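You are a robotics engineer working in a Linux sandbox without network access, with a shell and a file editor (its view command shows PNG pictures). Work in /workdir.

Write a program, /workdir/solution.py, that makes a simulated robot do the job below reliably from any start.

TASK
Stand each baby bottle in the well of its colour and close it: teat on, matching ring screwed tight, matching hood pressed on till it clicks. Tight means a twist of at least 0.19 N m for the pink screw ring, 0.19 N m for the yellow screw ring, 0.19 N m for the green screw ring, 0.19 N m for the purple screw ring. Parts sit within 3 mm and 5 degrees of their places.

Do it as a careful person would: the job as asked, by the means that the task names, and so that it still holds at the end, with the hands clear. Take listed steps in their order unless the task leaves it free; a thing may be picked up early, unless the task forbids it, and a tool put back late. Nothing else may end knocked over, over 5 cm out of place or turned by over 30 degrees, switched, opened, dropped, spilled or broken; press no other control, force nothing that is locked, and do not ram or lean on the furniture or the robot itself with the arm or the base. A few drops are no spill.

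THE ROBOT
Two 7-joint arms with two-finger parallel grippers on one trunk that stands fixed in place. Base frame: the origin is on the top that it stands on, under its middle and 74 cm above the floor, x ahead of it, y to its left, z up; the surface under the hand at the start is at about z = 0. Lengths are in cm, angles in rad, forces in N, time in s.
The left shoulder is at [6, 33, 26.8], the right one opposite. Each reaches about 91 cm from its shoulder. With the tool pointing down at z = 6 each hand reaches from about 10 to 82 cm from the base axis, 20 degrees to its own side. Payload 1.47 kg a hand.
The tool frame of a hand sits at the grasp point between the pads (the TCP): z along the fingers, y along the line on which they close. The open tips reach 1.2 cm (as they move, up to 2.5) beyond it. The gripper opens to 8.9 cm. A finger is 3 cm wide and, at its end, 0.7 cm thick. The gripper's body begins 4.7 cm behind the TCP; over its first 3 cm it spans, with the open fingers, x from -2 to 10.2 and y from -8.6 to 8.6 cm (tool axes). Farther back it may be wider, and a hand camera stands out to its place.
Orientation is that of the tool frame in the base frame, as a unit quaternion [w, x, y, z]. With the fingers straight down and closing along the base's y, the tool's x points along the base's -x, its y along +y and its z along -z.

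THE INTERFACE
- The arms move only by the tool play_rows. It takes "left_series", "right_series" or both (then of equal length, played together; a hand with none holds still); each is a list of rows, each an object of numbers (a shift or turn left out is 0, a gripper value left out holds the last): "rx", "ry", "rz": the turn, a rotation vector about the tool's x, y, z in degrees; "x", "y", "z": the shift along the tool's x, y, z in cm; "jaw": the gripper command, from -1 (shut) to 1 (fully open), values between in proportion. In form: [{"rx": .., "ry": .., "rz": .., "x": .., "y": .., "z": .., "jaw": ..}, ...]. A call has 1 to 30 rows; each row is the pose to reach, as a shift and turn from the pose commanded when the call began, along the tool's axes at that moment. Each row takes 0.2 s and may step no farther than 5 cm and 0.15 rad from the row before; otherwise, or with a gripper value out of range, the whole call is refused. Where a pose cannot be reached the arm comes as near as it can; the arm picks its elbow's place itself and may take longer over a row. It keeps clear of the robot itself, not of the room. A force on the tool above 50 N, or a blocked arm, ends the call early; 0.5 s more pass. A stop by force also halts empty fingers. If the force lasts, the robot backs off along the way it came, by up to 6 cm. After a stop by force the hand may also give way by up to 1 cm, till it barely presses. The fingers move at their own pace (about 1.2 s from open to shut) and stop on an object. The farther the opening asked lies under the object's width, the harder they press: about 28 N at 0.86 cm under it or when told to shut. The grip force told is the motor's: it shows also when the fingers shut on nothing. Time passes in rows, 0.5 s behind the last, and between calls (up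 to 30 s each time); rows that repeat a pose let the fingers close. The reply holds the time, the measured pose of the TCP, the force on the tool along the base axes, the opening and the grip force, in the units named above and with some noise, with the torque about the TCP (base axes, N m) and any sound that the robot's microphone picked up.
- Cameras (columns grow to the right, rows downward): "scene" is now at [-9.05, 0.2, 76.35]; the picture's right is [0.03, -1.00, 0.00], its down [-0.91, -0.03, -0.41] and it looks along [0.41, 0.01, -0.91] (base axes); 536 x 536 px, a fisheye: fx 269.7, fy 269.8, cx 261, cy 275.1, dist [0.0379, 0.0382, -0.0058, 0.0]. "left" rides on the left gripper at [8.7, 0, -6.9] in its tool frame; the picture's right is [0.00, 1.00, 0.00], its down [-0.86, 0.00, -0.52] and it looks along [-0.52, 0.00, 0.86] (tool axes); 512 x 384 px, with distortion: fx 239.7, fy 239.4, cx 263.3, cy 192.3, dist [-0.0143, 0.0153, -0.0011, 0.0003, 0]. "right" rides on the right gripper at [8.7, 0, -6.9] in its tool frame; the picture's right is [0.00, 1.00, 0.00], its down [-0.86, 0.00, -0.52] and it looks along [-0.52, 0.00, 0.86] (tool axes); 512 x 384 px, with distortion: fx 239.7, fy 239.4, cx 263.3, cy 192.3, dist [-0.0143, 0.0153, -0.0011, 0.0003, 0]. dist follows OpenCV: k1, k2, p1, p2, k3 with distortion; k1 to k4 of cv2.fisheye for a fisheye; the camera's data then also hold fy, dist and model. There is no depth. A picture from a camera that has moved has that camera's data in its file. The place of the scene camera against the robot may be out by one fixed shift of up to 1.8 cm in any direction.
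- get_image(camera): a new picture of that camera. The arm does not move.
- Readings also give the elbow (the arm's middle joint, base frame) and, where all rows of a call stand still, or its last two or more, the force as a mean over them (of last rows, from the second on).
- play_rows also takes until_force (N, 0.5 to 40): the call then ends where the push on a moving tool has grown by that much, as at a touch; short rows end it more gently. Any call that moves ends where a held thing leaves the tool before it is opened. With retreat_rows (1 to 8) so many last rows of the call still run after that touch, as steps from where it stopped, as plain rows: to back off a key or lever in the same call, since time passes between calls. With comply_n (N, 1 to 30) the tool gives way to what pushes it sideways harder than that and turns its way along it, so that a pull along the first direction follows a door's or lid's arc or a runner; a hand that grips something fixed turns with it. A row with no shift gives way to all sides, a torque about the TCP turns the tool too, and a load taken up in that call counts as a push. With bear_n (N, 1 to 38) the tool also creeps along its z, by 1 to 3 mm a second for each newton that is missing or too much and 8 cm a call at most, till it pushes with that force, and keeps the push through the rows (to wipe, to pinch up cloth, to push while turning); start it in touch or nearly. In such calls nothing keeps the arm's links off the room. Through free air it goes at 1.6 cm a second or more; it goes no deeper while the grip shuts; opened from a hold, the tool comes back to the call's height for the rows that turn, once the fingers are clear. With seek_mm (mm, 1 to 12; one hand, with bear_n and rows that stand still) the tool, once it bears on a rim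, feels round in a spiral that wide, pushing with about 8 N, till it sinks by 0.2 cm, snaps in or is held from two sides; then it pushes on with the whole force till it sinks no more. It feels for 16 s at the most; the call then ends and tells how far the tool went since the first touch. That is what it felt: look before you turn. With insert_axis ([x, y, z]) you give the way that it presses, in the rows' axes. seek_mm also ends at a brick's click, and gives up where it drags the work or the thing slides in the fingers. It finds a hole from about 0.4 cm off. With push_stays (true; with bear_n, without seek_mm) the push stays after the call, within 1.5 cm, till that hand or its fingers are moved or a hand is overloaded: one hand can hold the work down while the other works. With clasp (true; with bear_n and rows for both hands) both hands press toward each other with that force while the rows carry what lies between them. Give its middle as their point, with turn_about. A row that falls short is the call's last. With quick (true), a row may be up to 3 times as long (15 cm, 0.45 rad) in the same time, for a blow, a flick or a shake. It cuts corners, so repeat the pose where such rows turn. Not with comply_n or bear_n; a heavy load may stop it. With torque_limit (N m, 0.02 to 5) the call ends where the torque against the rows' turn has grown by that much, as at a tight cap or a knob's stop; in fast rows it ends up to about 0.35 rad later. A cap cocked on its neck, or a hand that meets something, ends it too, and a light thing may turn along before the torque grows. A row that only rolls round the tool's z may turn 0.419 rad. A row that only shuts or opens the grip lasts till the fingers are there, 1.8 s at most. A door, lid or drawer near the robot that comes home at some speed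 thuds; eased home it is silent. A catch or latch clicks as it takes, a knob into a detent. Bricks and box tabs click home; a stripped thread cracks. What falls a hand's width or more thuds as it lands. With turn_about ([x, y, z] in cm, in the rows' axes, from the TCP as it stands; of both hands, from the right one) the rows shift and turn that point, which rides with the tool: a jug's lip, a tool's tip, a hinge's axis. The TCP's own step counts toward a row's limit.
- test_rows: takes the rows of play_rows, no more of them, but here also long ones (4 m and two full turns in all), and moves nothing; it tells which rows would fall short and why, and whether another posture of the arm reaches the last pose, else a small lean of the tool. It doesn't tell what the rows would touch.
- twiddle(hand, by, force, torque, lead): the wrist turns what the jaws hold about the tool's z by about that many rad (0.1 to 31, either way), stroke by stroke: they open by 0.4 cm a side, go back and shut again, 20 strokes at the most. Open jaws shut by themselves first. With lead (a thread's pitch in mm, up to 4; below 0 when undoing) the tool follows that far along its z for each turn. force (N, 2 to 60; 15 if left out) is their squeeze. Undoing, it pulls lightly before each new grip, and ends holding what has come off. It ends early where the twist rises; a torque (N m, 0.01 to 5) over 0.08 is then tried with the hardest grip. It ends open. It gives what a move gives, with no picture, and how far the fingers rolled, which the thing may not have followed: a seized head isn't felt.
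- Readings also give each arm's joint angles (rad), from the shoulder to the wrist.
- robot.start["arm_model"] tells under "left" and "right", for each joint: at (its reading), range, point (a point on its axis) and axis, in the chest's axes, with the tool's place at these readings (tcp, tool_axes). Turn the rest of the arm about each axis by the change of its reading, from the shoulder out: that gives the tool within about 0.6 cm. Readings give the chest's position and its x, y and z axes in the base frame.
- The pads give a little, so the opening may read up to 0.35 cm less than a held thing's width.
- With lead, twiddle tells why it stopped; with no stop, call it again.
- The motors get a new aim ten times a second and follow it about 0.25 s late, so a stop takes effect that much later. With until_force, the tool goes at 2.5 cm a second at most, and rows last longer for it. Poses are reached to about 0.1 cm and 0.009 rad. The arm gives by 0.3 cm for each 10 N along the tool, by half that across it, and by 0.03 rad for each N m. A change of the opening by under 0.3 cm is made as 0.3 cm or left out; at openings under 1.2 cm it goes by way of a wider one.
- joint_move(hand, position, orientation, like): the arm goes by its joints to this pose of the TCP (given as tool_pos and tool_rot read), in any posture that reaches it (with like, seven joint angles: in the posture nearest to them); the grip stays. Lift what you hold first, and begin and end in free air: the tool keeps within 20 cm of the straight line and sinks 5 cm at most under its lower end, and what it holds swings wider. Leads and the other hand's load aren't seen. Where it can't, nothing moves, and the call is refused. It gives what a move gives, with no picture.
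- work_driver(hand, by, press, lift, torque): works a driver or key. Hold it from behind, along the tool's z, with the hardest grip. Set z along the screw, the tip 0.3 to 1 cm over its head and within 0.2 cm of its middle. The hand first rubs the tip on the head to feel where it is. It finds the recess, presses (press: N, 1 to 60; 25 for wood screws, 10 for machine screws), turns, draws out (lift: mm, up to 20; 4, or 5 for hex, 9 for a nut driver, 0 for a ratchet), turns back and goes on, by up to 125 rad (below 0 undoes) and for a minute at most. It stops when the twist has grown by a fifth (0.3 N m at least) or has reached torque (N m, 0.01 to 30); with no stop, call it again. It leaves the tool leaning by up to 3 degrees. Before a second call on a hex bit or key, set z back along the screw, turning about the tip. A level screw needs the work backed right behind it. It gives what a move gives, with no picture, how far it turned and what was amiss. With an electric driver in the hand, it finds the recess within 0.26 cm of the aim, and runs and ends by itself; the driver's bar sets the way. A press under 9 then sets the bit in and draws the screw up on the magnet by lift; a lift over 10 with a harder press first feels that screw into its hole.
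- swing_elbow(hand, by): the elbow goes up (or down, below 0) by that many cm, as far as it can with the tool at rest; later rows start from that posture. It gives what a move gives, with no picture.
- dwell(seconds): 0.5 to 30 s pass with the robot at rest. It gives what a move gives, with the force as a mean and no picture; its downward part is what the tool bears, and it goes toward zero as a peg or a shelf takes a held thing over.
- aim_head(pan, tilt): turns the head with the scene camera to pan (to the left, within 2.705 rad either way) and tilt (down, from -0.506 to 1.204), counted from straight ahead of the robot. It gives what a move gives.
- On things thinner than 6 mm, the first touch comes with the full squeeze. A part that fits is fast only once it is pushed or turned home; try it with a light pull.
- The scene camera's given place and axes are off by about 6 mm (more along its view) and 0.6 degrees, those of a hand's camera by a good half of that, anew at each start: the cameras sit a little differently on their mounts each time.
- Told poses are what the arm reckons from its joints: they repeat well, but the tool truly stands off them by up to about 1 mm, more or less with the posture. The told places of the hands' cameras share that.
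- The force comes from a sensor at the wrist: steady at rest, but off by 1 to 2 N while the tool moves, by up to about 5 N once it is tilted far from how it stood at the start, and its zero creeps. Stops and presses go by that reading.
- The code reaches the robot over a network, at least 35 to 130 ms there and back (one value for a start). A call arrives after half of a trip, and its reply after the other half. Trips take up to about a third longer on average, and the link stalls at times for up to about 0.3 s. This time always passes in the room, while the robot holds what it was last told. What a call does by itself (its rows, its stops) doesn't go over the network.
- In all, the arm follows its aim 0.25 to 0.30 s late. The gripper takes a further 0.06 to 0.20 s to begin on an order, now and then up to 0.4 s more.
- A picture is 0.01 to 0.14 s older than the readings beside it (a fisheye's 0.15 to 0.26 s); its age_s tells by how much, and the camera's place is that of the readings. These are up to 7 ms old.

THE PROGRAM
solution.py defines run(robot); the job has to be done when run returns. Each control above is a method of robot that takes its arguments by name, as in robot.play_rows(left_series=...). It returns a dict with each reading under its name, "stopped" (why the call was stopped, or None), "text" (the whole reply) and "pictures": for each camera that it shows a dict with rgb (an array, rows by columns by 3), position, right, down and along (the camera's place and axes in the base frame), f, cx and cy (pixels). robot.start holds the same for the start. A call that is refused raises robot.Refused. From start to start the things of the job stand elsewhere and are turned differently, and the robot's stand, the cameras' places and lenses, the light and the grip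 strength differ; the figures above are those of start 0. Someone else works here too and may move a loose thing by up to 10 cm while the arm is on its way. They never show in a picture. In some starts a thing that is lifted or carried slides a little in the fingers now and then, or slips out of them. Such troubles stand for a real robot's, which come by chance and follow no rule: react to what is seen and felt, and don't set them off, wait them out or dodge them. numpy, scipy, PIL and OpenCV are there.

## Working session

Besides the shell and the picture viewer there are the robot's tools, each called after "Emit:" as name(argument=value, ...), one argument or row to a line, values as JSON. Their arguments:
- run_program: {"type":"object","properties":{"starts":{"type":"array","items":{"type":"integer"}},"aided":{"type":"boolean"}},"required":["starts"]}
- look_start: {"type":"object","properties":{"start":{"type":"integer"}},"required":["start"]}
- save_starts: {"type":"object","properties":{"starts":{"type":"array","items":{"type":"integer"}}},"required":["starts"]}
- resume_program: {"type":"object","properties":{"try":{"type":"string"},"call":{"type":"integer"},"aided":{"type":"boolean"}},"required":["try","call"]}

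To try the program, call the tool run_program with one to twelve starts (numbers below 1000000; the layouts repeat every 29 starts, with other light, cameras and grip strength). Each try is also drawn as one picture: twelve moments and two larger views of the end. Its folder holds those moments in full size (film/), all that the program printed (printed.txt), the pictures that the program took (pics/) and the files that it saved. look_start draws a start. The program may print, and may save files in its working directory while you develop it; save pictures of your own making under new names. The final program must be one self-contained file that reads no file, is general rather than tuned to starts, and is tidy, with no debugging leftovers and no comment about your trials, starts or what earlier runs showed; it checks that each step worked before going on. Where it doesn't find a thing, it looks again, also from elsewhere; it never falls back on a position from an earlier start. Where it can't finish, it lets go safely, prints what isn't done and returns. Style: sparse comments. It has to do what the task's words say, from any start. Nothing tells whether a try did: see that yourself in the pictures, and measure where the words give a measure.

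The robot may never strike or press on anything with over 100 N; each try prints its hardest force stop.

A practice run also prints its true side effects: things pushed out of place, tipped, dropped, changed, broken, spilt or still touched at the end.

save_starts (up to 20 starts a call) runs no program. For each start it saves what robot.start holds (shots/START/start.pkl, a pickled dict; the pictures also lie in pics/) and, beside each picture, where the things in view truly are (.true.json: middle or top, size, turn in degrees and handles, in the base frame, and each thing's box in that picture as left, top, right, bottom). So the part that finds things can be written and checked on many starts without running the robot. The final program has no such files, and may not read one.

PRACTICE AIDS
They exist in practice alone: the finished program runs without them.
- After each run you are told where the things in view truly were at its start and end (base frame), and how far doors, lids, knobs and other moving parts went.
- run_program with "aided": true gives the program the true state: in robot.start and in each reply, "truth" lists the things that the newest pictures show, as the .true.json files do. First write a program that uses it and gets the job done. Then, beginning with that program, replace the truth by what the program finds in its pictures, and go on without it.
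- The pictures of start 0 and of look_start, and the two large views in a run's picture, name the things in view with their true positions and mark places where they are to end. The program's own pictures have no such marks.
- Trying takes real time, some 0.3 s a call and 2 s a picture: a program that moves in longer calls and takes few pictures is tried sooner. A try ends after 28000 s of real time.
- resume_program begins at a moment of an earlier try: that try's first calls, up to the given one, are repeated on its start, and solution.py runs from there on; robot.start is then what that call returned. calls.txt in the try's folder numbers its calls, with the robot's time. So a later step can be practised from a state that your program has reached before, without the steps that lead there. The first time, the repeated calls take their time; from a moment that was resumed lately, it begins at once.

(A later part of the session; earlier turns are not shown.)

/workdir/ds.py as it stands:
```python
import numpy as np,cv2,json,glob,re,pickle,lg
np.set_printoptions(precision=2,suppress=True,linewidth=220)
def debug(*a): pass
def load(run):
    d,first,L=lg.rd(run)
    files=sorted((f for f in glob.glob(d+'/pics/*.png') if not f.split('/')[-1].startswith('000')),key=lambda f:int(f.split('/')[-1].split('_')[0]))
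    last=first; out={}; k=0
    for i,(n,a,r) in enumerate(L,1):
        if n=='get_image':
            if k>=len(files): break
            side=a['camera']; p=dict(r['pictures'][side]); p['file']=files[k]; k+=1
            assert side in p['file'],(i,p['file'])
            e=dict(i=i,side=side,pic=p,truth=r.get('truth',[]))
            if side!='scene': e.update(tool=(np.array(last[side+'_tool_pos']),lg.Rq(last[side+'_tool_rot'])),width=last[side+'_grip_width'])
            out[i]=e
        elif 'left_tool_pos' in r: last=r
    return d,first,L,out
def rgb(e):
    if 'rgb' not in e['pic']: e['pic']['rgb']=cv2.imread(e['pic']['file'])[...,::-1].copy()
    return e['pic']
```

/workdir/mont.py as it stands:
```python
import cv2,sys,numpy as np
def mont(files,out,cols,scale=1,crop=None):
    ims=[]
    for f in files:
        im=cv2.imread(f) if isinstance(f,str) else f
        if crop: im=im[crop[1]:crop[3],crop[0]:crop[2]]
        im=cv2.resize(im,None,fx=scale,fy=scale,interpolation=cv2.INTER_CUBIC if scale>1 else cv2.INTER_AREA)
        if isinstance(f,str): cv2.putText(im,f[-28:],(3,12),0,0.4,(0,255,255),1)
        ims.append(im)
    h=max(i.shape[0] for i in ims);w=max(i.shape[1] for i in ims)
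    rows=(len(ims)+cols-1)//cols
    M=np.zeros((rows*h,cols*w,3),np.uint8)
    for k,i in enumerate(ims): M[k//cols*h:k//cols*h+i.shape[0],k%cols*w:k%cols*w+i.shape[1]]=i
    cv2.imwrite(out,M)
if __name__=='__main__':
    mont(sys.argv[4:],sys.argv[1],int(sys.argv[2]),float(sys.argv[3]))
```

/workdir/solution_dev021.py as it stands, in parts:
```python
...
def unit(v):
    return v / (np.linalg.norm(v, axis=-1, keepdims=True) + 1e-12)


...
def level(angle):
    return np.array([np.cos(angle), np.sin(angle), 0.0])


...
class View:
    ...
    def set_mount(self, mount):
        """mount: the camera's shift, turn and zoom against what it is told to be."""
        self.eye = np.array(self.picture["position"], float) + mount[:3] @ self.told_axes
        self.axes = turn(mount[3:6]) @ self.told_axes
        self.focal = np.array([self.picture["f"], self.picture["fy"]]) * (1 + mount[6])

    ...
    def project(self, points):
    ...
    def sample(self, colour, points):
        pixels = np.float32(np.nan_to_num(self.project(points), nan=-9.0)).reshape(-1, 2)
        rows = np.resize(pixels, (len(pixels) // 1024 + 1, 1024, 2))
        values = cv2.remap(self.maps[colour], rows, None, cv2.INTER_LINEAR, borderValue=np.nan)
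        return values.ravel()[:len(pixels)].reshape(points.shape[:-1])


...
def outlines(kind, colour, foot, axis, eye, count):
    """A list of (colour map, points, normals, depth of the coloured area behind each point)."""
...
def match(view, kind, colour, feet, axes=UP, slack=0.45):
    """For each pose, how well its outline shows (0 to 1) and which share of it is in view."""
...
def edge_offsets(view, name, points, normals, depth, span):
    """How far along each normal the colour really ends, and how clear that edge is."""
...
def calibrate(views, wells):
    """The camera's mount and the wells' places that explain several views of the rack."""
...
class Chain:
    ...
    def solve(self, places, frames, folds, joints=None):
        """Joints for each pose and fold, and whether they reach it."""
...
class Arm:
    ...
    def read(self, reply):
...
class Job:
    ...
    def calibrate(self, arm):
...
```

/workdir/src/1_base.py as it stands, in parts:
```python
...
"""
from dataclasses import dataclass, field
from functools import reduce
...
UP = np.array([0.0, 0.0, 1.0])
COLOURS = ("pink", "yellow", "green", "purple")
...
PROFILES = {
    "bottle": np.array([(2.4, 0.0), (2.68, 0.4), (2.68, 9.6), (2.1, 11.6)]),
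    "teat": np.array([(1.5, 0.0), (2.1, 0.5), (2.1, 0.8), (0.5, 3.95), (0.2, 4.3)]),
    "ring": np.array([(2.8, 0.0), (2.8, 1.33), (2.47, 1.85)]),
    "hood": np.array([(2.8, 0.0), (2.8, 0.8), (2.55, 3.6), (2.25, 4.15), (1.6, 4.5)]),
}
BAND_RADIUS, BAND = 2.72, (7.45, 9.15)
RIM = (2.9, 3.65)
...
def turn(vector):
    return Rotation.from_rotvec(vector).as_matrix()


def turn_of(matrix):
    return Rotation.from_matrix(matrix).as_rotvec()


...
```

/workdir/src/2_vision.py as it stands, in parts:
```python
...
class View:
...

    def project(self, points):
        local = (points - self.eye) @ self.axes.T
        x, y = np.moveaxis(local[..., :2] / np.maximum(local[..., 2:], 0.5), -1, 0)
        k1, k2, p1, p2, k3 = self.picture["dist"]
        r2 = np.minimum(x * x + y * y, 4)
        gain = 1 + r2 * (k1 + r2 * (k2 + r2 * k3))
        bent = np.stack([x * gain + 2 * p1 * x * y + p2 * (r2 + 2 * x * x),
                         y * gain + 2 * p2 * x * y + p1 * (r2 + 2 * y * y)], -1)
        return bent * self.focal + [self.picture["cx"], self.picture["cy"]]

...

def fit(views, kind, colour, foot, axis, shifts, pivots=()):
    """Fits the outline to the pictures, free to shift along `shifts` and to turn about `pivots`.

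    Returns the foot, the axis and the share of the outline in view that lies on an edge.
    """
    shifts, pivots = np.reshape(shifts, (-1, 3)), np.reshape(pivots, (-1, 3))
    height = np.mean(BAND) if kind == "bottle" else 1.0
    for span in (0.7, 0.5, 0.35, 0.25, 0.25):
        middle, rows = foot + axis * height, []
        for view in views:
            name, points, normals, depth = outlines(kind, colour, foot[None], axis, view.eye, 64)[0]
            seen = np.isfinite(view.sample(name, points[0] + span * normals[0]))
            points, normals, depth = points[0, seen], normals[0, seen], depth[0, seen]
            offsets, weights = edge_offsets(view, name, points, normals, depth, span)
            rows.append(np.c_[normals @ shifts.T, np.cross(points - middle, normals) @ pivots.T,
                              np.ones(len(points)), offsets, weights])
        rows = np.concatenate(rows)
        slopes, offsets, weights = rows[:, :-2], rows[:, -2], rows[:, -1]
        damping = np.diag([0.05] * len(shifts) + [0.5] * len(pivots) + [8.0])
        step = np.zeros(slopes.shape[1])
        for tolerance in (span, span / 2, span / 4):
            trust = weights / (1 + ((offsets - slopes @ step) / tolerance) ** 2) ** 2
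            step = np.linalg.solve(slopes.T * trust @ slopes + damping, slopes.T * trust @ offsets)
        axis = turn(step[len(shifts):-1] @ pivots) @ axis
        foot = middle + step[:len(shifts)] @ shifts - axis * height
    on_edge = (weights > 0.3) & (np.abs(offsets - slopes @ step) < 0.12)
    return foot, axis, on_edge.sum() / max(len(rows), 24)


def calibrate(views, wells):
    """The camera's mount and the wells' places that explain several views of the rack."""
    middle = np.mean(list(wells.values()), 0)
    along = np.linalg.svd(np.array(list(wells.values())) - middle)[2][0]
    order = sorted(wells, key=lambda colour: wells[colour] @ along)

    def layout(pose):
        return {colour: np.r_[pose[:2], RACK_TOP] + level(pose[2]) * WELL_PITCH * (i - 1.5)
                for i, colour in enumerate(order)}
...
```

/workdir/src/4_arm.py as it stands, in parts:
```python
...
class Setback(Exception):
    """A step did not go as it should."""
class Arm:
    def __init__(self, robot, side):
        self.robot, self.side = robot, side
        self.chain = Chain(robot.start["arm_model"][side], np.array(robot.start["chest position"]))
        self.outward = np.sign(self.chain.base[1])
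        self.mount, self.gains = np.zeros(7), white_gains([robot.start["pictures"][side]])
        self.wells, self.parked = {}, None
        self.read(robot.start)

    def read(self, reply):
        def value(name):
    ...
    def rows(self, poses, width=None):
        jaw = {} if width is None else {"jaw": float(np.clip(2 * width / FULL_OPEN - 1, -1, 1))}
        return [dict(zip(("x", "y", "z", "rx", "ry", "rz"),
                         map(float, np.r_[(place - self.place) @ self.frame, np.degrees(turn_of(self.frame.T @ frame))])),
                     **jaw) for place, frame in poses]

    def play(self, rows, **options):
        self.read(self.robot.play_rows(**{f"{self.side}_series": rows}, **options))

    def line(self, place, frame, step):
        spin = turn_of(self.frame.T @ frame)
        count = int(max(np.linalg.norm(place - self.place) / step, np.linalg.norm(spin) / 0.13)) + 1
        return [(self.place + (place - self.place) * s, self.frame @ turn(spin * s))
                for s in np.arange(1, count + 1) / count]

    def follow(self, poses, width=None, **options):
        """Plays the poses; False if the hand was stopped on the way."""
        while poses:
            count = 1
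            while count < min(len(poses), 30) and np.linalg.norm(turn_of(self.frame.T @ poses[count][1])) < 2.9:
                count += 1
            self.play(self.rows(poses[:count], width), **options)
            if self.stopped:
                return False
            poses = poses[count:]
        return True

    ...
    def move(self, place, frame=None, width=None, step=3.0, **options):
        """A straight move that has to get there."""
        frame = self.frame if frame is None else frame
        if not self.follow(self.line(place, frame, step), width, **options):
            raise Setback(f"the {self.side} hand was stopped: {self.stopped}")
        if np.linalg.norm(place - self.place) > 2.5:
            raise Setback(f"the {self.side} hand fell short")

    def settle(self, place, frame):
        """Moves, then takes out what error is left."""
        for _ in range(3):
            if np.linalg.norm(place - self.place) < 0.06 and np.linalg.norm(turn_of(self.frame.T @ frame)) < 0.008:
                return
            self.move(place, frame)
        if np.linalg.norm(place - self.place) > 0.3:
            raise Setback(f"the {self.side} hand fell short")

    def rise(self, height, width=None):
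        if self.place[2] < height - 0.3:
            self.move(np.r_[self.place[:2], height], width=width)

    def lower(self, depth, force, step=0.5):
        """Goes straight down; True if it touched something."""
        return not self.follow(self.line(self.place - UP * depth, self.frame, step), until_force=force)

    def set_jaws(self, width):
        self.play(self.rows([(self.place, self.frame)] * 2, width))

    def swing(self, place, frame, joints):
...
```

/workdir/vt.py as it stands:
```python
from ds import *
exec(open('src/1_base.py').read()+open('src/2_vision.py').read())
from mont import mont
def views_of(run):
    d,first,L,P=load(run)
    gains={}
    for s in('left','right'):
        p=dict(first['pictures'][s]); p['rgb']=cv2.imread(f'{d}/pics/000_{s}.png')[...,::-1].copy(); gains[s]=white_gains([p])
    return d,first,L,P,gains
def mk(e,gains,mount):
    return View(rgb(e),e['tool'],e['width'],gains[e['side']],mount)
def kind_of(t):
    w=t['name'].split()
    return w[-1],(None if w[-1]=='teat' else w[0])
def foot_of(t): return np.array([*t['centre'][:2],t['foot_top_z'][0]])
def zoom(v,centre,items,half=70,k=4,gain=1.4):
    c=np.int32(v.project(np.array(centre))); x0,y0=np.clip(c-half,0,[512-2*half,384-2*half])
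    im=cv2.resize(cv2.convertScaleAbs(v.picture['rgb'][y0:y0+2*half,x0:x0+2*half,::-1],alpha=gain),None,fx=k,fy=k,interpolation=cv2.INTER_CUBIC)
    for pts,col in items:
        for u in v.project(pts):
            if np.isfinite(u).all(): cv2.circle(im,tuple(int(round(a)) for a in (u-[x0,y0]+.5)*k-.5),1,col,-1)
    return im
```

View /workdir/v/a.png

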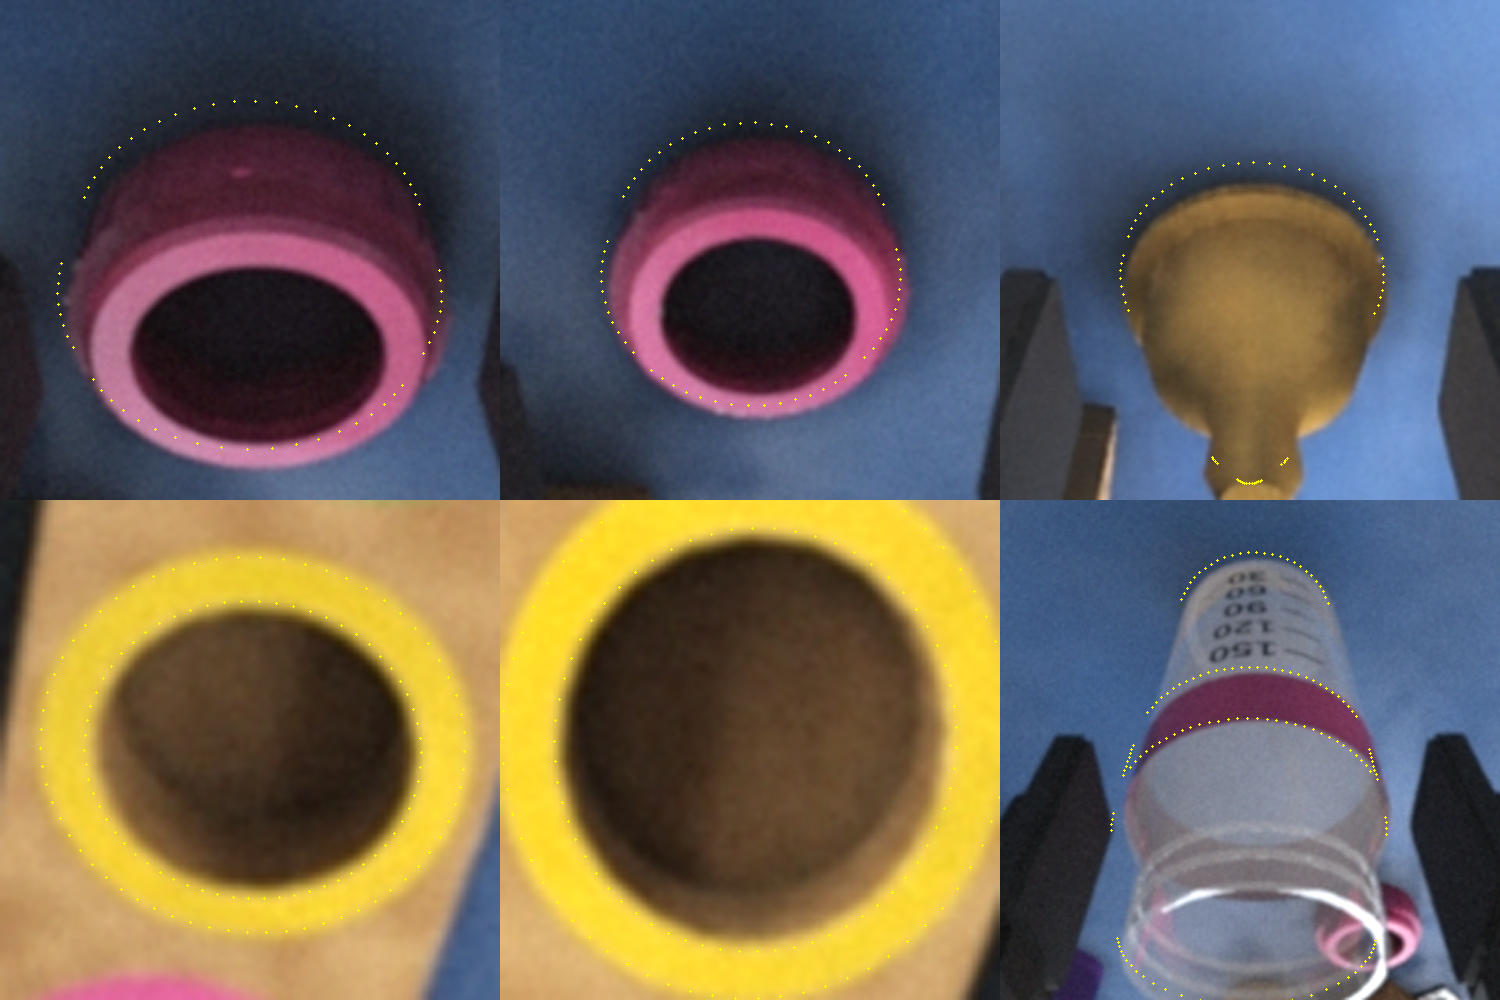

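```bash
cd /workdir; ls shots/0 shots/0/pics start0/pics; python3 - <<'E'
import json,glob
for f in glob.glob('shots/0/pics/*scene*.true.json')+glob.glob('start0/pics/*left.json'):
    j=json.load(open(f))
    if isinstance(j,list):
        for t in j:
            if not any(k in t['name'] for k in('bottle','ring')) or 'rack' in t['name']: print(t)
    else: print({k:(v if k!='things' else [t for t in v if not any(k in t['name'] for k in('bottle','ring'))]) for k,v in j.items()})
E
```

```text
shots/0:
pics
start.pkl

shots/0/pics:
000_left.json
000_left.png
000_left.true.json
000_right.json
000_right.png
000_right.true.json
000_scene.json
000_scene.png
000_scene.true.json

start0/pics:
000_left.json
000_left.png
000_right.json
000_right.png
000_scene.json
000_scene.png
{'time_s': 0.0, 'things': []}
{'position': [27.66, 14.47, 39.0], 'right': [0.0009, 1.0, 0.0011], 'down': [0.856, -0.0014, 0.5171], 'along': [0.5171, 0.0005, -0.856], 'f': 239.7, 'cx': 263.3, 'cy': 192.3, 'fy': 239.4, 'dist': [-0.0143, 0.0153, -0.0011, 0.0003, 0], 'model': 'radial', 'age_s': 0.036}
```

```bash
cd /workdir; cat > ba.py <<'E'
from vt import *
import sys
d,first,L,P,g=views_of('runs/021_start0'); M=pickle.load(open('m21.pkl','rb'))
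W0={c:np.array([25,13.05-8.7*i,4.]) for i,c in enumerate(COLOURS)}
obs=[]  # view, key, base(foot or colour), radial dirs, pixel, normal px, weight
def measure(v,name,pts,nrm,dep,span):
    ok=np.isfinite(v.sample(name,pts+span*nrm)); off,w=edge_offsets(v,name,pts,nrm,dep,span)
    px=v.project(pts+nrm*off[:,None]); n=unit(v.project(pts+nrm*.1)-v.project(pts))
    return px,n,w*ok
V={}
for i,e in P.items():
    if i>300: break
    v=V[i]=mk(e,g,M[e['side']]); v.side=e['side']
    if i<=44:
        for c in COLOURS:
            f,_,q=fit([v],'well',c,W0[c],UP,np.eye(3)[:2])
            if q>.5 and match(v,'well',c,f[None])[1][0]>.7:
                _,p,n,dp=outlines('well',c,f[None],UP,v.eye,32)[0]; px,nn,w=measure(v,c,p[0],n[0],dp[0],.3)
                obs.append((i,'well',c,unit(p[0]-f),np.repeat([0,1],32),px,nn,w))
    for t in e['truth']:
        k,c=kind_of(t); f=foot_of(t)
        if k not in('ring','hood') or t['tilt']>0 or f[2]>0.05: continue
        if match(v,k,c,f[None])[1][0]<.9 or np.linalg.norm(f-v.eye)>50: continue
        f2,_,q=fit([v],k,c,f,UP,np.eye(3)[:2])
        if q<.8 or np.linalg.norm(f2-f)>1: continue
        nm,p,n,dp=outlines(k,c,f2[None],UP,v.eye,32)[0]; px,nn,w=measure(v,nm,p[0],n[0],dp[0],.3)
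        cid=np.abs(p[0][:,2,None]-PROFILES[k][:,1]).argmin(1)
        obs.append((i,k,f,unit((p[0]-f2)*[1,1,0]),cid,px,nn,w))
print(len(obs),sum(o[1]=='well' for o in obs))
pickle.dump(obs,open('obs.pkl','wb'))
names=['left','right']
def unpack(x):
    return dict(left=x[:7],right=x[7:14]),x[14:17],x[17],x[18],x[19:21],dict(ring=x[21:27].reshape(3,2),hood=x[27:37].reshape(5,2)),dict(left=x[37:39],right=x[39:41])
x0=np.r_[M['left'],M['right'],25,0,np.pi/2,8.7,4.0,RIM,PROFILES['ring'].ravel(),PROFILES['hood'].ravel(),0,0,0,0]
sig=np.r_[[2,2,2,.1,.1,.1,float(sys.argv[1])]*2,9,9,9,9,9,9,9,.1,.001,.1,.1,.1,.03,.1,.001,.1,.1,.1,.1,.1,.1,.1,.03,.1,.1,.1,.1]
def res(x,parts=False):
    m,rack,pitch,top,rim,prof,off=unpack(x); out=[]
    for v in V.values(): v.set_mount(m[v.side]); v.eye=v.eye+np.r_[off[v.side],0]
    for i,k,b,rad,cid,px,nn,w in obs:
        if k=='well': p=np.r_[rack[:2],top]+level(rack[2])*pitch*(1.5-COLOURS.index(b))+rad*rim[cid,None]
        else: p=b+rad*prof[k][cid,0,None]+UP*prof[k][cid,1,None]
        out.append(((V[i].project(p)-px)*nn).sum(1)*w)
    if parts: return out
    pr=x-x0; pr[[6,13]]=x[[6,13]]
    return np.r_[np.concatenate(out)/.5,pr/sig]
r=least_squares(res,x0,loss='soft_l1',x_scale='jac',max_nfev=15)
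m,rack,pitch,top,rim,prof,off=unpack(r.x)
for s in names: print(s,m[s]*[1,1,1,57.3,57.3,57.3,100],'was',M[s]*[1,1,1,57.3,57.3,57.3,100],off[s])
print(rack,pitch,top,rim); print(prof['ring'].tolist()); print(prof['hood'].round(2).tolist()); print('rms',np.sqrt(np.mean(np.concatenate(res(r.x,True))**2)))
pickle.dump((m,off),open('m21b.pkl','wb'))
E
time python3 ba.py 0.0001; python3 ba.py 0.02
```

```text
117 37
left [ 0.09  0.19  0.57 -0.07  0.33 -0.34  0.  ] was [ 0.    0.5   0.33 -0.16  0.05  0.03  0.02] [ 0.08 -0.02]
right [ 0.13  0.13  0.41  0.36 -0.38 -0.13  0.  ] was [ 0.07  0.36  0.18  0.39 -0.47 -0.24  0.09] [0.07 0.2 ]
[25.05  0.    1.57] 8.807600130219145 3.379996673849851 [2.78 3.8 ]
[[2.7466853373181745, 0.00045249318876090946], [2.811939017734249, 1.2235366778720698], [2.4629400348070862, 1.736847536277567]]
[[2.73, -0.0], [2.67, 0.67], [2.6, 3.46], [2.43, 3.92], [1.49, 4.49]]
rms 0.6797374607999517
117 37
left [ 0.09  0.18  0.55 -0.05  0.34 -0.34  0.11] was [ 0.    0.5   0.33 -0.16  0.05  0.03  0.02] [ 0.08 -0.02]
right [ 0.13  0.12  0.4   0.37 -0.38 -0.13  0.06] was [ 0.07  0.36  0.18  0.39 -0.47 -0.24  0.09] [0.07 0.2 ]
[25.05  0.    1.57] 8.807434430087765 3.3726476628661457 [2.78 3.8 ]
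[[2.7493598776757673, 0.00048402589320600527], [2.812427871931991, 1.2173660415841343], [2.471450050623966, 1.7207784087036513]]
[[2.73, -0.0], [2.67, 0.66], [2.6, 3.46], [2.43, 3.91], [1.48, 4.49]]
rms 0.6792415602282807
real	0m12.927s
user	0m10.957s
sys	0m1.666s
```

```bash
cd /workdir; sed -i 's/^RIM = .*/RIM = (2.8, 3.78)/; s/^RACK_TOP, WELL_FLOOR, WELL_PITCH = .*/RACK_TOP, WELL_FLOOR, WELL_PITCH = 3.4, 0.8, 8.8/' src/1_base.py; python3 - <<'E'
from vt import *
d,first,L,P,g=views_of('runs/021_start0')
wells={c:np.array([25,13.2-8.8*i,3.4]) for i,c in enumerate(COLOURS)}
M={}
Mb,off=pickle.load(open('m21b.pkl','rb'))
for s,ids in (('right',(20,23,26,29)),('left',(35,38,41,44))):
    M[s],W=calibrate([mk(P[i],g,np.zeros(7)) for i in ids],wells); print(s,np.round(M[s]*[1,1,1,57.3,57.3,57.3,100],2),Mb[s]*[1,1,1,57.3,57.3,57.3,100],W)
pickle.dump(M,open('m21.pkl','wb'))
ims=[]
for i,nm,h in ((287,'pink screw',80),(178,'teat',80),(263,'teat',80),(114,'green baby',120),(110,'green baby',100),(60,'pink baby',120)):
    e=P[i]; v=mk(e,g,Mb[e['side']]); v.eye=v.eye+np.r_[off[e['side']],0]
    t=min((t for t in e['truth'] if nm in t['name']),key=lambda t:np.linalg.norm(t['centre'][:2]-e['tool'][0][:2])); k,c=kind_of(t); f=foot_of(t)
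    ims.append(zoom(v,f+[0,0,{'bottle':8,'teat':2}.get(k,1)],[(o[1][0],(0,255,255)) for o in outlines(k,c,f[None],UP,v.eye,64)],h,250/h))
mont(ims,'v/a.png',3)
E
```

```text
right [ 0.07  0.1   0.38  0.43 -0.46 -0.28  0.16] [ 0.13  0.12  0.4   0.37 -0.38 -0.13  0.06] {'pink': array([25.  , 12.99,  3.4 ]), 'yellow': array([24.98,  4.19,  3.4 ]), 'green': array([24.96, -4.61,  3.4 ]), 'purple': array([ 24.94, -13.41,   3.4 ])}
left [-0.    0.19  0.54 -0.04  0.04  0.03  0.05] [ 0.09  0.18  0.55 -0.05  0.34 -0.34  0.11] {'pink': array([24.89, 13.23,  3.4 ]), 'yellow': array([24.95,  4.43,  3.4 ]), 'green': array([25.01, -4.37,  3.4 ]), 'purple': array([ 25.07, -13.17,   3.4 ])}
```

View /workdir/v/a.png

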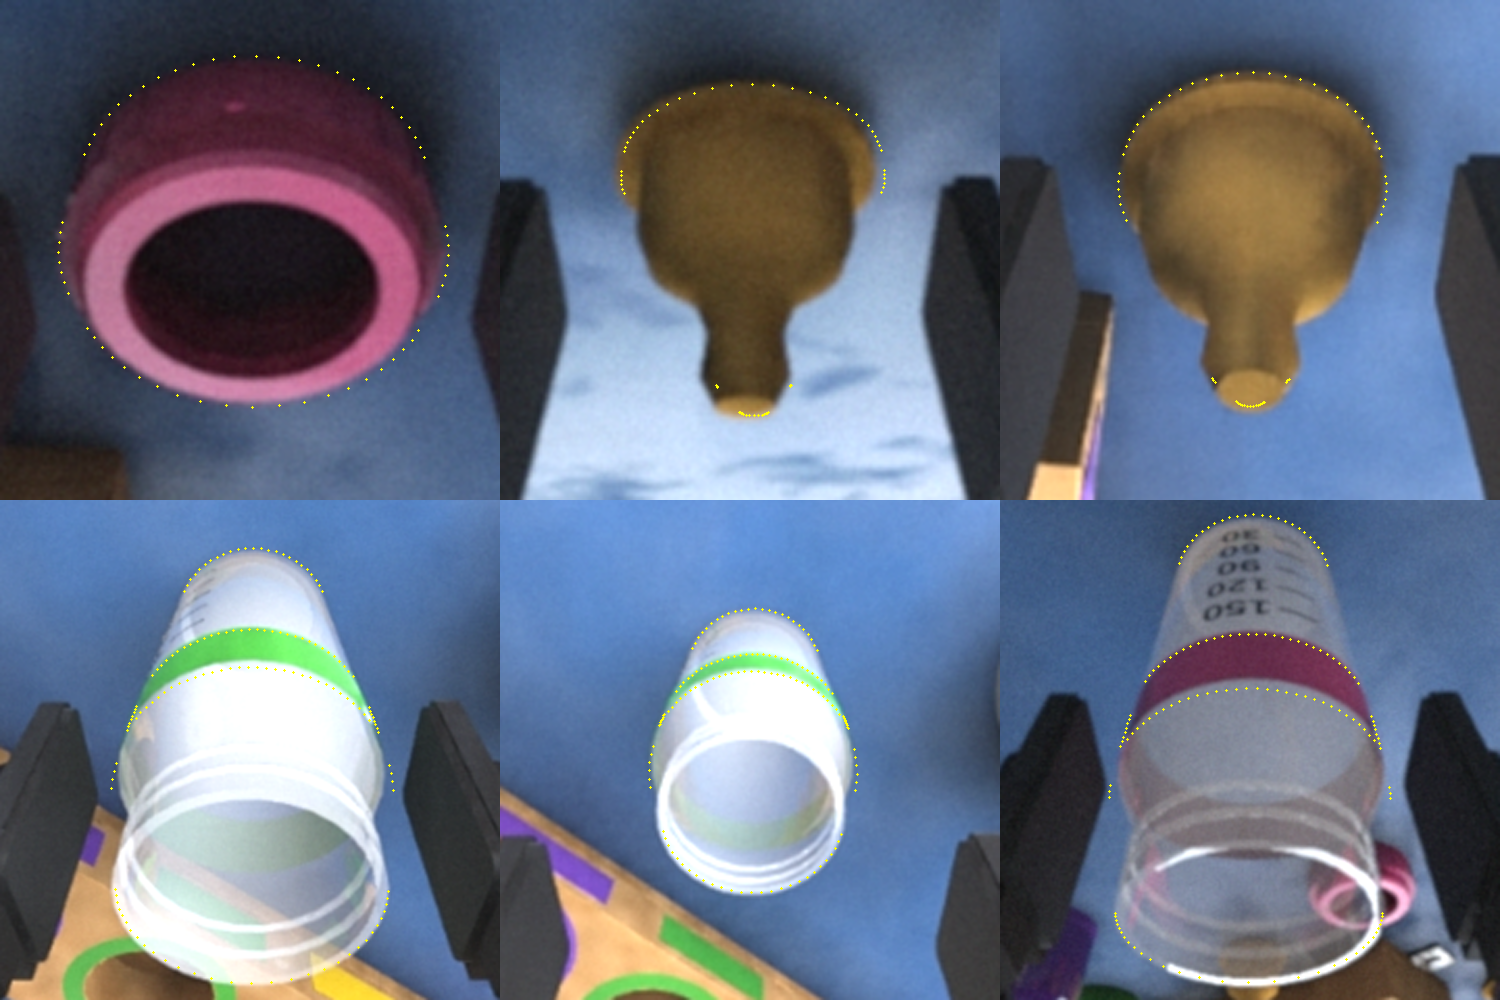

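```bash
cd /workdir; python3 - <<'E'
import re
s=open('src/1_base.py').read()
s=re.sub(r'"teat": np.array.*','"teat": np.array([(1.5, 0.0), (2.1, 0.5), (2.1, 0.72), (0.55, 3.8), (0.36, 4.3)]),',s)
s=re.sub(r'"ring": np.array.*','"ring": np.array([(2.72, 0.0), (2.78, 1.25), (2.44, 1.76)]),',s)
s=re.sub(r'"hood": np.array.*','"hood": np.array([(2.72, 0.0), (2.58, 3.46), (2.4, 3.92), (1.48, 4.5)]),',s)
s=re.sub(r'BAND_RADIUS, BAND = .*','BAND_RADIUS, BAND = 2.7, (7.45, 8.9)',s)
open('src/1_base.py','w').write(s)
E
cat > ba2.py <<'E'
from vt import *
d,first,L,P,g=views_of('runs/021_start0'); M,off=pickle.load(open('m21b.pkl','rb'))
rows=[];err={}
for i,e in P.items():
    v=mk(e,g,M[e['side']]); v.eye=v.eye+np.r_[off[e['side']],0]
    for t in e['truth']:
        k,c=kind_of(t); f=foot_of(t)
        if t['tilt']>0 or f[2]>0.85 or np.linalg.norm(f-v.eye)>45: continue
        if k=='teat' and e['width']<4 and np.linalg.norm(f-e['tool'][0])<6: continue
        if match(v,k,c,f[None])[1][0]<.7: continue
        f2,_,q=fit([v],k,c,f,UP,np.eye(3)[:2])
        if q<.5: continue
        a=unit((f-v.eye)*[1,1,0]); err.setdefault((k,np.linalg.norm(f-v.eye)<24),[]).append([(f2-f)@a,(f2-f)@np.cross(UP,a),q])
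        if k=='bottle':
            nm,p,n,dp=outlines(k,c,f[None],UP,v.eye,64)[0]; p,n,dp=p[0],n[0],dp[0]
            o,w=edge_offsets(v,nm,p,n,dp,.3); rad=unit((p-f)*[1,1,0]); lo=np.arange(len(p))<32; hi=(np.arange(len(p))<64)&~lo
            rows.append(np.c_[(n*rad).sum(1),n[:,2]*lo,n[:,2]*hi,np.ones(len(p))*np.linalg.norm(f+UP*8-v.eye)/240,o,w*np.isfinite(v.sample(nm,p+.3*n))])
for k,x in sorted(err.items()): x=np.array(x); print(k,len(x),'mean',x.mean(0),'sd',x.std(0),'max',np.abs(x).max(0))
R=np.nan_to_num(np.concatenate(rows)); print(least_squares(lambda x:(R[:,:4]@x-R[:,4])*R[:,5]/.05,np.zeros(4),loss='soft_l1').x)
E
python3 ba2.py
```

```text
('bottle', np.False_) 47 mean [-0.16 -0.01  0.74] sd [0.11 0.04 0.12] max [0.4 0.1 1. ]
('bottle', np.True_) 5 mean [-0.06  0.03  0.72] sd [0.03 0.04 0.09] max [0.1  0.09 0.81]
('hood', np.False_) 70 mean [0.03 0.01 0.85] sd [0.09 0.05 0.15] max [0.24 0.15 1.  ]
('hood', np.True_) 4 mean [ 0.06 -0.    0.9 ] sd [0.05 0.03 0.07] max [0.15 0.05 0.98]
('ring', np.False_) 77 mean [ 0.   -0.01  0.92] sd [0.07 0.05 0.13] max [0.18 0.15 1.  ]
('ring', np.True_) 12 mean [-0.04 -0.01  1.  ] sd [0.08 0.03 0.  ] max [0.2  0.08 1.  ]
('teat', np.False_) 39 mean [-0.02 -0.01  0.95] sd [0.08 0.04 0.09] max [0.22 0.15 1.  ]
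('teat', np.True_) 14 mean [-0.01 -0.01  0.94] sd [0.07 0.06 0.12] max [0.15 0.12 1.  ]
[ 0.02 -0.13 -0.31  0.72]
```

```bash
cd /workdir; for b in "2.72, (7.32, 8.6)" "2.72, (7.35, 8.7)" "2.7, (7.3, 8.7)"; do sed -i "s/^BAND_RADIUS, BAND = .*/BAND_RADIUS, BAND = $b/" src/1_base.py; echo $b; python3 ba2.py | grep -v "hood\|ring\|teat"; done; python3 lg.py runs/021_start0 88 99 "yellow baby" | cut -c1-260
```

```text
2.72, (7.32, 8.6)
('bottle', np.False_) 46 mean [-0.02 -0.01  0.75] sd [0.05 0.05 0.13] max [0.13 0.1  1.  ]
('bottle', np.True_) 5 mean [0.03 0.02 0.74] sd [0.04 0.04 0.07] max [0.08 0.09 0.81]
[-0.   -0.08 -0.01  0.6 ]
2.72, (7.35, 8.7)
('bottle', np.False_) 47 mean [-0.06 -0.01  0.74] sd [0.07 0.05 0.13] max [0.21 0.1  1.  ]
('bottle', np.True_) 5 mean [0.01 0.03 0.73] sd [0.03 0.04 0.07] max [0.05 0.09 0.81]
[-0.   -0.09 -0.13  0.69]
2.7, (7.3, 8.7)
('bottle', np.False_) 47 mean [-0.07 -0.01  0.74] sd [0.06 0.05 0.12] max [0.21 0.1  1.  ]
('bottle', np.True_) 5 mean [-0.    0.03  0.73] sd [0.04 0.03 0.08] max [0.04 0.09 0.81]
[ 0.01 -0.05 -0.13  0.68]
88 img left [32.6, 26.2, 5.8]/0/-27
      [88] in hand yellow bottle quality 0.92 shift [-0.23 -0.01  0.49] axis [-0.01  0.    0.  ] foot [32.43 25.82 -0.49]
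89 test every row is in reach [32.6, 26.2, 5.8]/0/-27
      [89] carry at 24.21 goal cost 0.07
90 play l n16 t149 [24.91  4.43 15.22] yaw50 ln0 F[0.4, -0.1, 0.1] Tz-0.01 w5.12/25.2   [25.0, 4.4, 11.8]/1/-58
91 play l n1 t150 [25.1   4.44 15.22] yaw50 ln0 F[0.5, -0.4, 0.2] Tz0.0 w5.12/25.4   [25.2, 4.5, 11.8]/0/-58
92 play l n1 t151 [25.01  4.56 15.18] yaw50 ln0 F[0.6, 0.0, 0.4] Tz-0.01 w5.12/24.6   [25.1, 4.6, 11.8]/0/-58
93 play l n1 t152 [25.01  4.45 15.18] yaw50 ln0 F[0.9, 0.0, 0.2] Tz-0.01 w5.12/24.8   [25.1, 4.5, 11.8]/1/-57
94 img left [25.1, 4.5, 11.8]/1/-57
      [94] in hand yellow bottle quality 0.94 shift [-0.05  0.03  0.93] axis [-0.06 -0.    0.  ] foot [24.98  4.3   5.04]
95 play l n21 t155 [25.03  4.43 12.06] yaw50 ln0 F[0.4, 0.3, 1.0] Tz0.0 w5.12/25.4 {'until_force': 6} ["stopped in row 13 (left hand): the force on the tool changed by as much as was asked; the commanded pose now lies on the row's line, as far along as t"] [25
      [95] put yellow bottle True error [ 0.02 -0.03  2.05] [0.4 0.3 1. ]
96 img left [25.1, 4.5, 8.7]/1/-57
      [96] in hand yellow bottle quality 0.88 shift [0.03 0.03 0.62] axis [-0.05 -0.    0.  ] foot [25.05  4.35  2.23]
97 play l n2 t156 [25.03  4.43 12.06] yaw50 ln0 F[0.6, 0.1, 0.4] Tz-0.01 w7.23/0.0   [23.8, 3.5, 7.5]/19/-62
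98 play l n4 t158 [24.97  4.45 24.08] yaw50 ln0 F[0.3, -0.2, 0.2] Tz-0.01 w7.23/0.2   [23.8, 3.5, 7.5]/19/-62
99 img left [23.8, 3.5, 7.5]/19/-62
      [99] ===== green bottle
```

```bash
cd /workdir; sed -i "s/^BAND_RADIUS, BAND = .*/BAND_RADIUS, BAND = 2.72, (7.28, 8.6)/" src/1_base.py; python3 - <<'E'
s=open('src/2_vision.py').read()
a=s.index('def fit('); b=s.index('def calibrate(')
s=s[:a]+'''def fit(views, kind, colour, foot, axis, shifts, pivots=(), about=None, squash=np.eye(3)):
    """Fits the outline to the pictures, free to shift along `shifts` and to turn about `pivots`.

    Each of these is as long as the error that may be expected. `squash` deforms a soft part about its foot.
    Returns the foot, the axis and the share of the outline in view that lies on an edge.
    """
    shifts, pivots = np.reshape(shifts, (-1, 3)), np.reshape(pivots, (-1, 3))
    about, unsquash = foot if about is None else about, np.linalg.inv(squash)
    moved = np.zeros(len(shifts) + len(pivots) + 1)
    for span in (0.7, 0.5, 0.35, 0.25, 0.25):
        rows = []
        for view in views:
            name, points, normals, depth = outlines(kind, colour, foot[None], axis, foot + unsquash @ (view.eye - foot), 64)[0]
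            points, normals = foot + (points[0] - foot) @ squash, unit(normals[0] @ unsquash)
            seen = np.isfinite(view.sample(name, points + span * normals))
            points, normals = points[seen], normals[seen]
            offsets, weights = edge_offsets(view, name, points, normals, depth[0, seen], span)
            blur = np.linalg.norm(points - view.eye, axis=1) * 0.5 / view.focal[0]
            rows.append(np.c_[normals @ shifts.T, np.cross(points - about, normals) @ pivots.T, blur,
                              offsets - blur * moved[-1], weights])
        rows = np.concatenate(rows)
        slopes, offsets, weights = rows[:, :-2], rows[:, -2], rows[:, -1]
        step = np.zeros(len(moved))
        for tolerance in (span, span / 2, span / 4):
            trust = 100 * weights / (1 + ((offsets - slopes @ step) / tolerance) ** 2) ** 2
            step = np.linalg.solve(slopes.T * trust @ slopes + np.eye(len(step)), slopes.T * trust @ offsets - moved)
        moved += step
        shift, spin = step[:len(shifts)] @ shifts, turn(step[len(shifts):-1] @ pivots)
        foot, axis, about = about + shift + spin @ (foot - about), spin @ axis, about + shift
    on_edge = (weights > 0.3) & (np.abs(offsets - slopes @ step) < 0.12)
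    return foot, axis, on_edge.sum() / max(len(rows), 24)


'''+s[b:]
s=s.replace('''    def project(self, points):''','''    def without(self, *shapes):
        """The same view with these convex shapes hidden too."""
        hidden = np.zeros(self.picture["rgb"].shape[:2], np.uint8)
        for shape in shapes:
            cv2.fillConvexPoly(hidden, cv2.convexHull(np.int32(np.clip(self.project(shape), -2000, 2000))), 1)
        view = copy(self)
        view.maps = {name: np.where(hidden, np.float32("nan"), values) for name, values in self.maps.items()}
        return view

    def project(self, points):''')
open('src/2_vision.py','w').write(s)
s=open('src/1_base.py').read()
s=s.replace('from dataclasses','from copy import copy\nfrom dataclasses')
open('src/1_base.py','w').write(s)

s=open('src/4_arm.py').read()
s=s.replace('''        self.read(robot.start)
''','''        self.read(robot.start)
        self.aim = self.place
''')
s=s.replace("(place - self.place) @ self.frame, np.degrees","(place - self.aim) @ self.frame, np.degrees")
s=s.replace('''        self.read(self.robot.play_rows(**{f"{self.side}_series": rows}, **options))
''','''        """Rows count from the pose last commanded, which the hand only comes near; `aim` keeps track of it."""
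        aim = self.aim + self.frame @ [rows[-1].get(name, 0.0) for name in "xyz"]
        self.read(self.robot.play_rows(**{f"{self.side}_series": rows}, **options))
        plain = not self.stopped and np.linalg.norm(aim - self.place) < 0.25
        self.aim = self.place + 0.6 * plain * (aim - self.place)
''')
s=s.replace('''        if self.stopped:
            raise Setback(f"the {self.side} arm was''','''        self.aim = self.place
        if self.stopped:
            raise Setback(f"the {self.side} arm was''')
s=s.replace('''        for _ in range(3):
            if np.linalg.norm(place - self.place) < 0.06 and np.linalg.norm(turn_of(self.frame.T @ frame)) < 0.008:
                return
            self.move(place, frame)
''','''        for tolerance in (0.04, 0.12, 0.15):
            if np.linalg.norm(place - self.aim) < tolerance and np.linalg.norm(turn_of(self.frame.T @ frame)) < 0.01:
                return
            self.move(place, frame)
''')
s=s.replace('''    def lower(self, depth, force, step=0.5):
        """Goes straight down; True if it touched something."""
        return not self.follow(self.line(self.place - UP * depth, self.frame, step), until_force=force)

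    def set_jaws(self, width):
        self.play(self.rows([(self.place, self.frame)] * 2, width))
''','''    def lower(self, place, force, step=0.5):
        """Goes down to the place; True if it touched something."""
        return not self.follow(self.line(place, self.frame, step), until_force=force)

    def set_jaws(self, width):
        self.play(self.rows([(self.aim, self.frame)] * 2, width))
''')
s=s.replace('''        count = int(max(np.linalg.norm(place - self.place) / step, np.linalg.norm(spin) / 0.13)) + 1
        return [(self.place + (place - self.place) * s, self.frame @ turn(spin * s))''','''        count = int(max(np.linalg.norm(place - self.aim) / step, np.linalg.norm(spin) / 0.13)) + 1
        return [(self.aim + (place - self.aim) * s, self.frame @ turn(spin * s))''')
s=s.replace("self.move(np.r_[self.place[:2], height], width=width)","self.move(np.r_[self.aim[:2], height], width=width)")
open('src/4_arm.py','w').write(s)
E
python3 ba2.py; python3 lg.py runs/021_start0 301 350 "pink screw" | cut -c1-220 | head -40
```

```text
('bottle', np.False_) 47 mean [-0.01 -0.01  0.75] sd [0.05 0.05 0.13] max [0.11 0.1  1.  ]
('bottle', np.True_) 5 mean [0.04 0.03 0.73] sd [0.04 0.03 0.08] max [0.09 0.09 0.81]
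('hood', np.False_) 70 mean [0.04 0.01 0.85] sd [0.09 0.05 0.15] max [0.22 0.15 1.  ]
('hood', np.True_) 4 mean [ 0.07 -0.    0.9 ] sd [0.06 0.03 0.08] max [0.17 0.05 0.98]
('ring', np.False_) 77 mean [ 0.   -0.01  0.92] sd [0.07 0.05 0.13] max [0.18 0.15 1.  ]
('ring', np.True_) 12 mean [-0.04 -0.01  1.  ] sd [0.08 0.03 0.  ] max [0.2  0.08 1.  ]
('teat', np.False_) 39 mean [-0.03 -0.01  0.95] sd [0.08 0.04 0.09] max [0.22 0.15 1.  ]
('teat', np.True_) 14 mean [-0.01 -0.01  0.94] sd [0.07 0.06 0.12] max [0.15 0.12 1.  ]
[-0.   -0.03 -0.03  0.66]
301 play r n3 t436 [24.98 12.82 34.13] yaw40 ln0 F[0.1, 0.1, -0.9] Tz-0.01 w7.05/0.0   [25.2, 12.9, 14.4]/26/151
302 join r n0 t440 [  9.51 -80.9   44.02] yaw-86 ln0 F[-0.1, 0.1, -0.5] Tz-0.01 w7.05/0.1   
303 join l n0 t444 [24.86 13.14 34.  ] yaw110 ln0 F[1.0, 0.5, 0.4] Tz-0.01 w5.85/0.0   [25.2, 12.9, 14.4]/26/151
304 test every row is in reach [25.2, 12.9, 14.4]/26/151
305 play l n4 t445 [24.95 13.05 22.02] yaw110 ln0 F[0.8, -0.2, 0.1] Tz-0.01 w7.05/0.1   [25.2, 12.9, 14.4]/26/151
306 play l n3 t447 [25.   13.02 14.25] yaw110 ln0 F[0.7, -0.2, 0.2] Tz-0.01 w7.05/0.1   [25.2, 12.9, 14.4]/26/151
307 play l n1 t447 [24.87 13.16 14.25] yaw110 ln0 F[0.2, 0.4, 0.3] Tz-0.01 w7.05/0.1   [25.2, 12.9, 14.4]/26/151
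308 play l n1 t448 [24.88 13.02 14.25] yaw110 ln0 F[0.7, 0.4, 0.7] Tz-0.02 w7.05/0.0   [25.2, 12.9, 14.4]/26/151
309 play l n2 t450 [24.88 13.02 14.25] yaw110 ln0 F[0.6, 0.2, 0.3] Tz-0.02 w5.56/27.7   [25.0, 12.8, 14.4]/26/149
      [309] stroke 0 width 5.56 [24.88 13.02 14.25]
310 play l n20 t456 [25.1  12.92 12.8 ] yaw184 ln1 F[0.5, 0.2, 0.5] Tz-0.01 w5.36/23.3 {'bear_n': 11, 'torque_limit': 0.25} ['stopped in row 19 (left hand): the torque grew by the amount asked; the commanded pose is now 
      [310]   turned stopped in row 19 (left hand): the torque grew by the amount asked; the commanded pose is now the measured one [ 0.21 -0.16 12.8 ] [0.5 0.2 0.5] [-0.02  0.08 -0.01] 5.36
311 play l n1 t457 [25.09 12.94 13.36] yaw184 ln1 F[0.6, -0.1, -0.2] Tz-0.02 w5.36/22.7   [25.3, 12.9, 13.8]/40/-123
312 play l n2 t458 [25.09 12.94 13.36] yaw184 ln1 F[0.7, -0.2, -0.1] Tz-0.02 w6.97/0.0   [25.4, 13.0, 13.2]/41/-121
313 play l n2 t460 [24.91 13.07 17.  ] yaw184 ln1 F[0.5, 0.1, 0.1] Tz-0.02 w6.97/0.2   [25.4, 13.0, 13.2]/41/-121
314 play l n15 t463 [24.93 13.08 16.95] yaw110 ln0 F[0.4, 0.2, 0.4] Tz-0.01 w6.97/0.1   [25.4, 13.0, 13.2]/41/-121
315 img left [25.4, 13.0, 13.2]/41/-121
316 play l n1 t464 [24.89 13.06 14.03] yaw110 ln0 F[0.6, -0.1, 0.0] Tz-0.01 w6.97/0.1   [25.4, 13.0, 13.2]/41/-121
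317 play l n2 t466 [25.22 12.97 14.75] yaw110 ln1 F[3.9, 4.0, 14.0] Tz0.01 w4.16/27.3   [25.8, 13.1, 12.7]/41/-115
      [317] stroke 1 width 4.16 [25.22 12.97 14.75]
318 play l n20 t468 [25.05 12.91 14.81] yaw59 ln1 F[0.6, 1.1, 3.9] Tz-0.01 w2.73/27.6 {'bear_n': 11, 'torque_limit': 0.25} ['stopped in row 4 (left hand): the held thing left the tool; the commanded pose is now the measu
      [318]   turned stopped in row 4 (left hand): the held thing left the tool; the commanded pose is now the measured one [ 0.16 -0.17 14.81] [0.6 1.1 3.9] [ 0.03  0.16 -0.01] 2.73
319 play l n1 t469 [25.03 12.91 15.18] yaw59 ln1 F[0.5, 0.0, 0.2] Tz-0.02 w2.55/27.4   [26.2, 12.2, 13.0]/47/-164
320 play l n2 t471 [25.04 12.91 15.18] yaw59 ln1 F[0.4, -0.1, 0.6] Tz-0.02 w6.99/0.0   [26.4, 12.1, 12.4]/49/-165
321 play l n1 t472 [24.86 13.11 17.01] yaw59 ln1 F[0.8, 0.0, 0.3] Tz-0.02 w6.99/0.0   [26.4, 12.1, 12.4]/49/-165
322 play l n5 t473 [24.84 13.12 17.05] yaw110 ln1 F[0.7, 0.1, 0.0] Tz-0.02 w6.99/0.1   [26.4, 12.1, 12.4]/49/-165
323 img left [26.4, 12.1, 12.4]/49/-165
324 play l n2 t474 [24.87 13.09 13.86] yaw110 ln0 F[0.7, 0.4, 0.4] Tz0.0 w6.99/0.2   [26.4, 12.1, 12.6]/53/-167
325 play l n2 t480 [25.21 12.89 14.21] yaw110 ln2 F[5.6, 0.7, 5.7] Tz-0.04 w5.95/27.9   [26.0, 12.0, 13.1]/45/176
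      [325] stroke 2 width 5.95 [25.21 12.89 14.21]
326 play l n20 t487 [25.14 13.06 14.59] yaw172 ln0 F[1.8, 3.3, 10.5] Tz0.02 w5.33/28.2 {'bear_n': 11, 'torque_limit': 0.25}  [26.1, 13.0, 13.6]/48/-126
      [326]   turned None [ 0.25 -0.02 14.59] [ 1.8  3.3 10.5] [0.19 0.1  0.02] 5.33
327 play l n1 t488 [24.91 13.08 14.65] yaw172 ln0 F[1.2, 1.4, 2.8] Tz0.01 w5.33/27.8   [25.9, 13.0, 13.7]/48/-127
328 play l n2 t489 [24.91 13.09 14.65] yaw172 ln0 F[0.8, 0.4, 0.3] Tz-0.02 w6.99/0.0   [35.2, 20.5, 2.8]/57/-29
329 play l n1 t490 [24.83 13.05 17.01] yaw172 ln0 F[0.5, 0.3, 0.2] Tz-0.02 w6.99/0.0   [33.8, 24.4, 0.9]/0/-4
330 play l n15 t494 [24.93 13.12 16.97] yaw110 ln0 F[0.1, 0.3, 0.5] Tz-0.02 w6.99/0.1   [33.8, 24.4, 0.9]/0/-4
331 img left [33.8, 24.4, 0.9]/0/-4
332 play l n1 t494 [24.81 13.06 15.03] yaw110 ln0 F[0.5, -0.1, 0.4] Tz-0.01 w6.99/0.0   [33.8, 24.4, 0.9]/0/-4
333 play l n1 t495 [24.94 13.07 15.  ] yaw110 ln0 F[0.9, 0.0, 0.6] Tz-0.02 w6.99/0.0   [33.8, 24.4, 0.9]/0/-4
334 play l n2 t497 [24.94 13.08 14.99] yaw110 ln0 F[0.1, 0.1, 0.6] Tz-0.01 w2.24/27.9   [33.8, 24.4, 0.9]/0/-4
```

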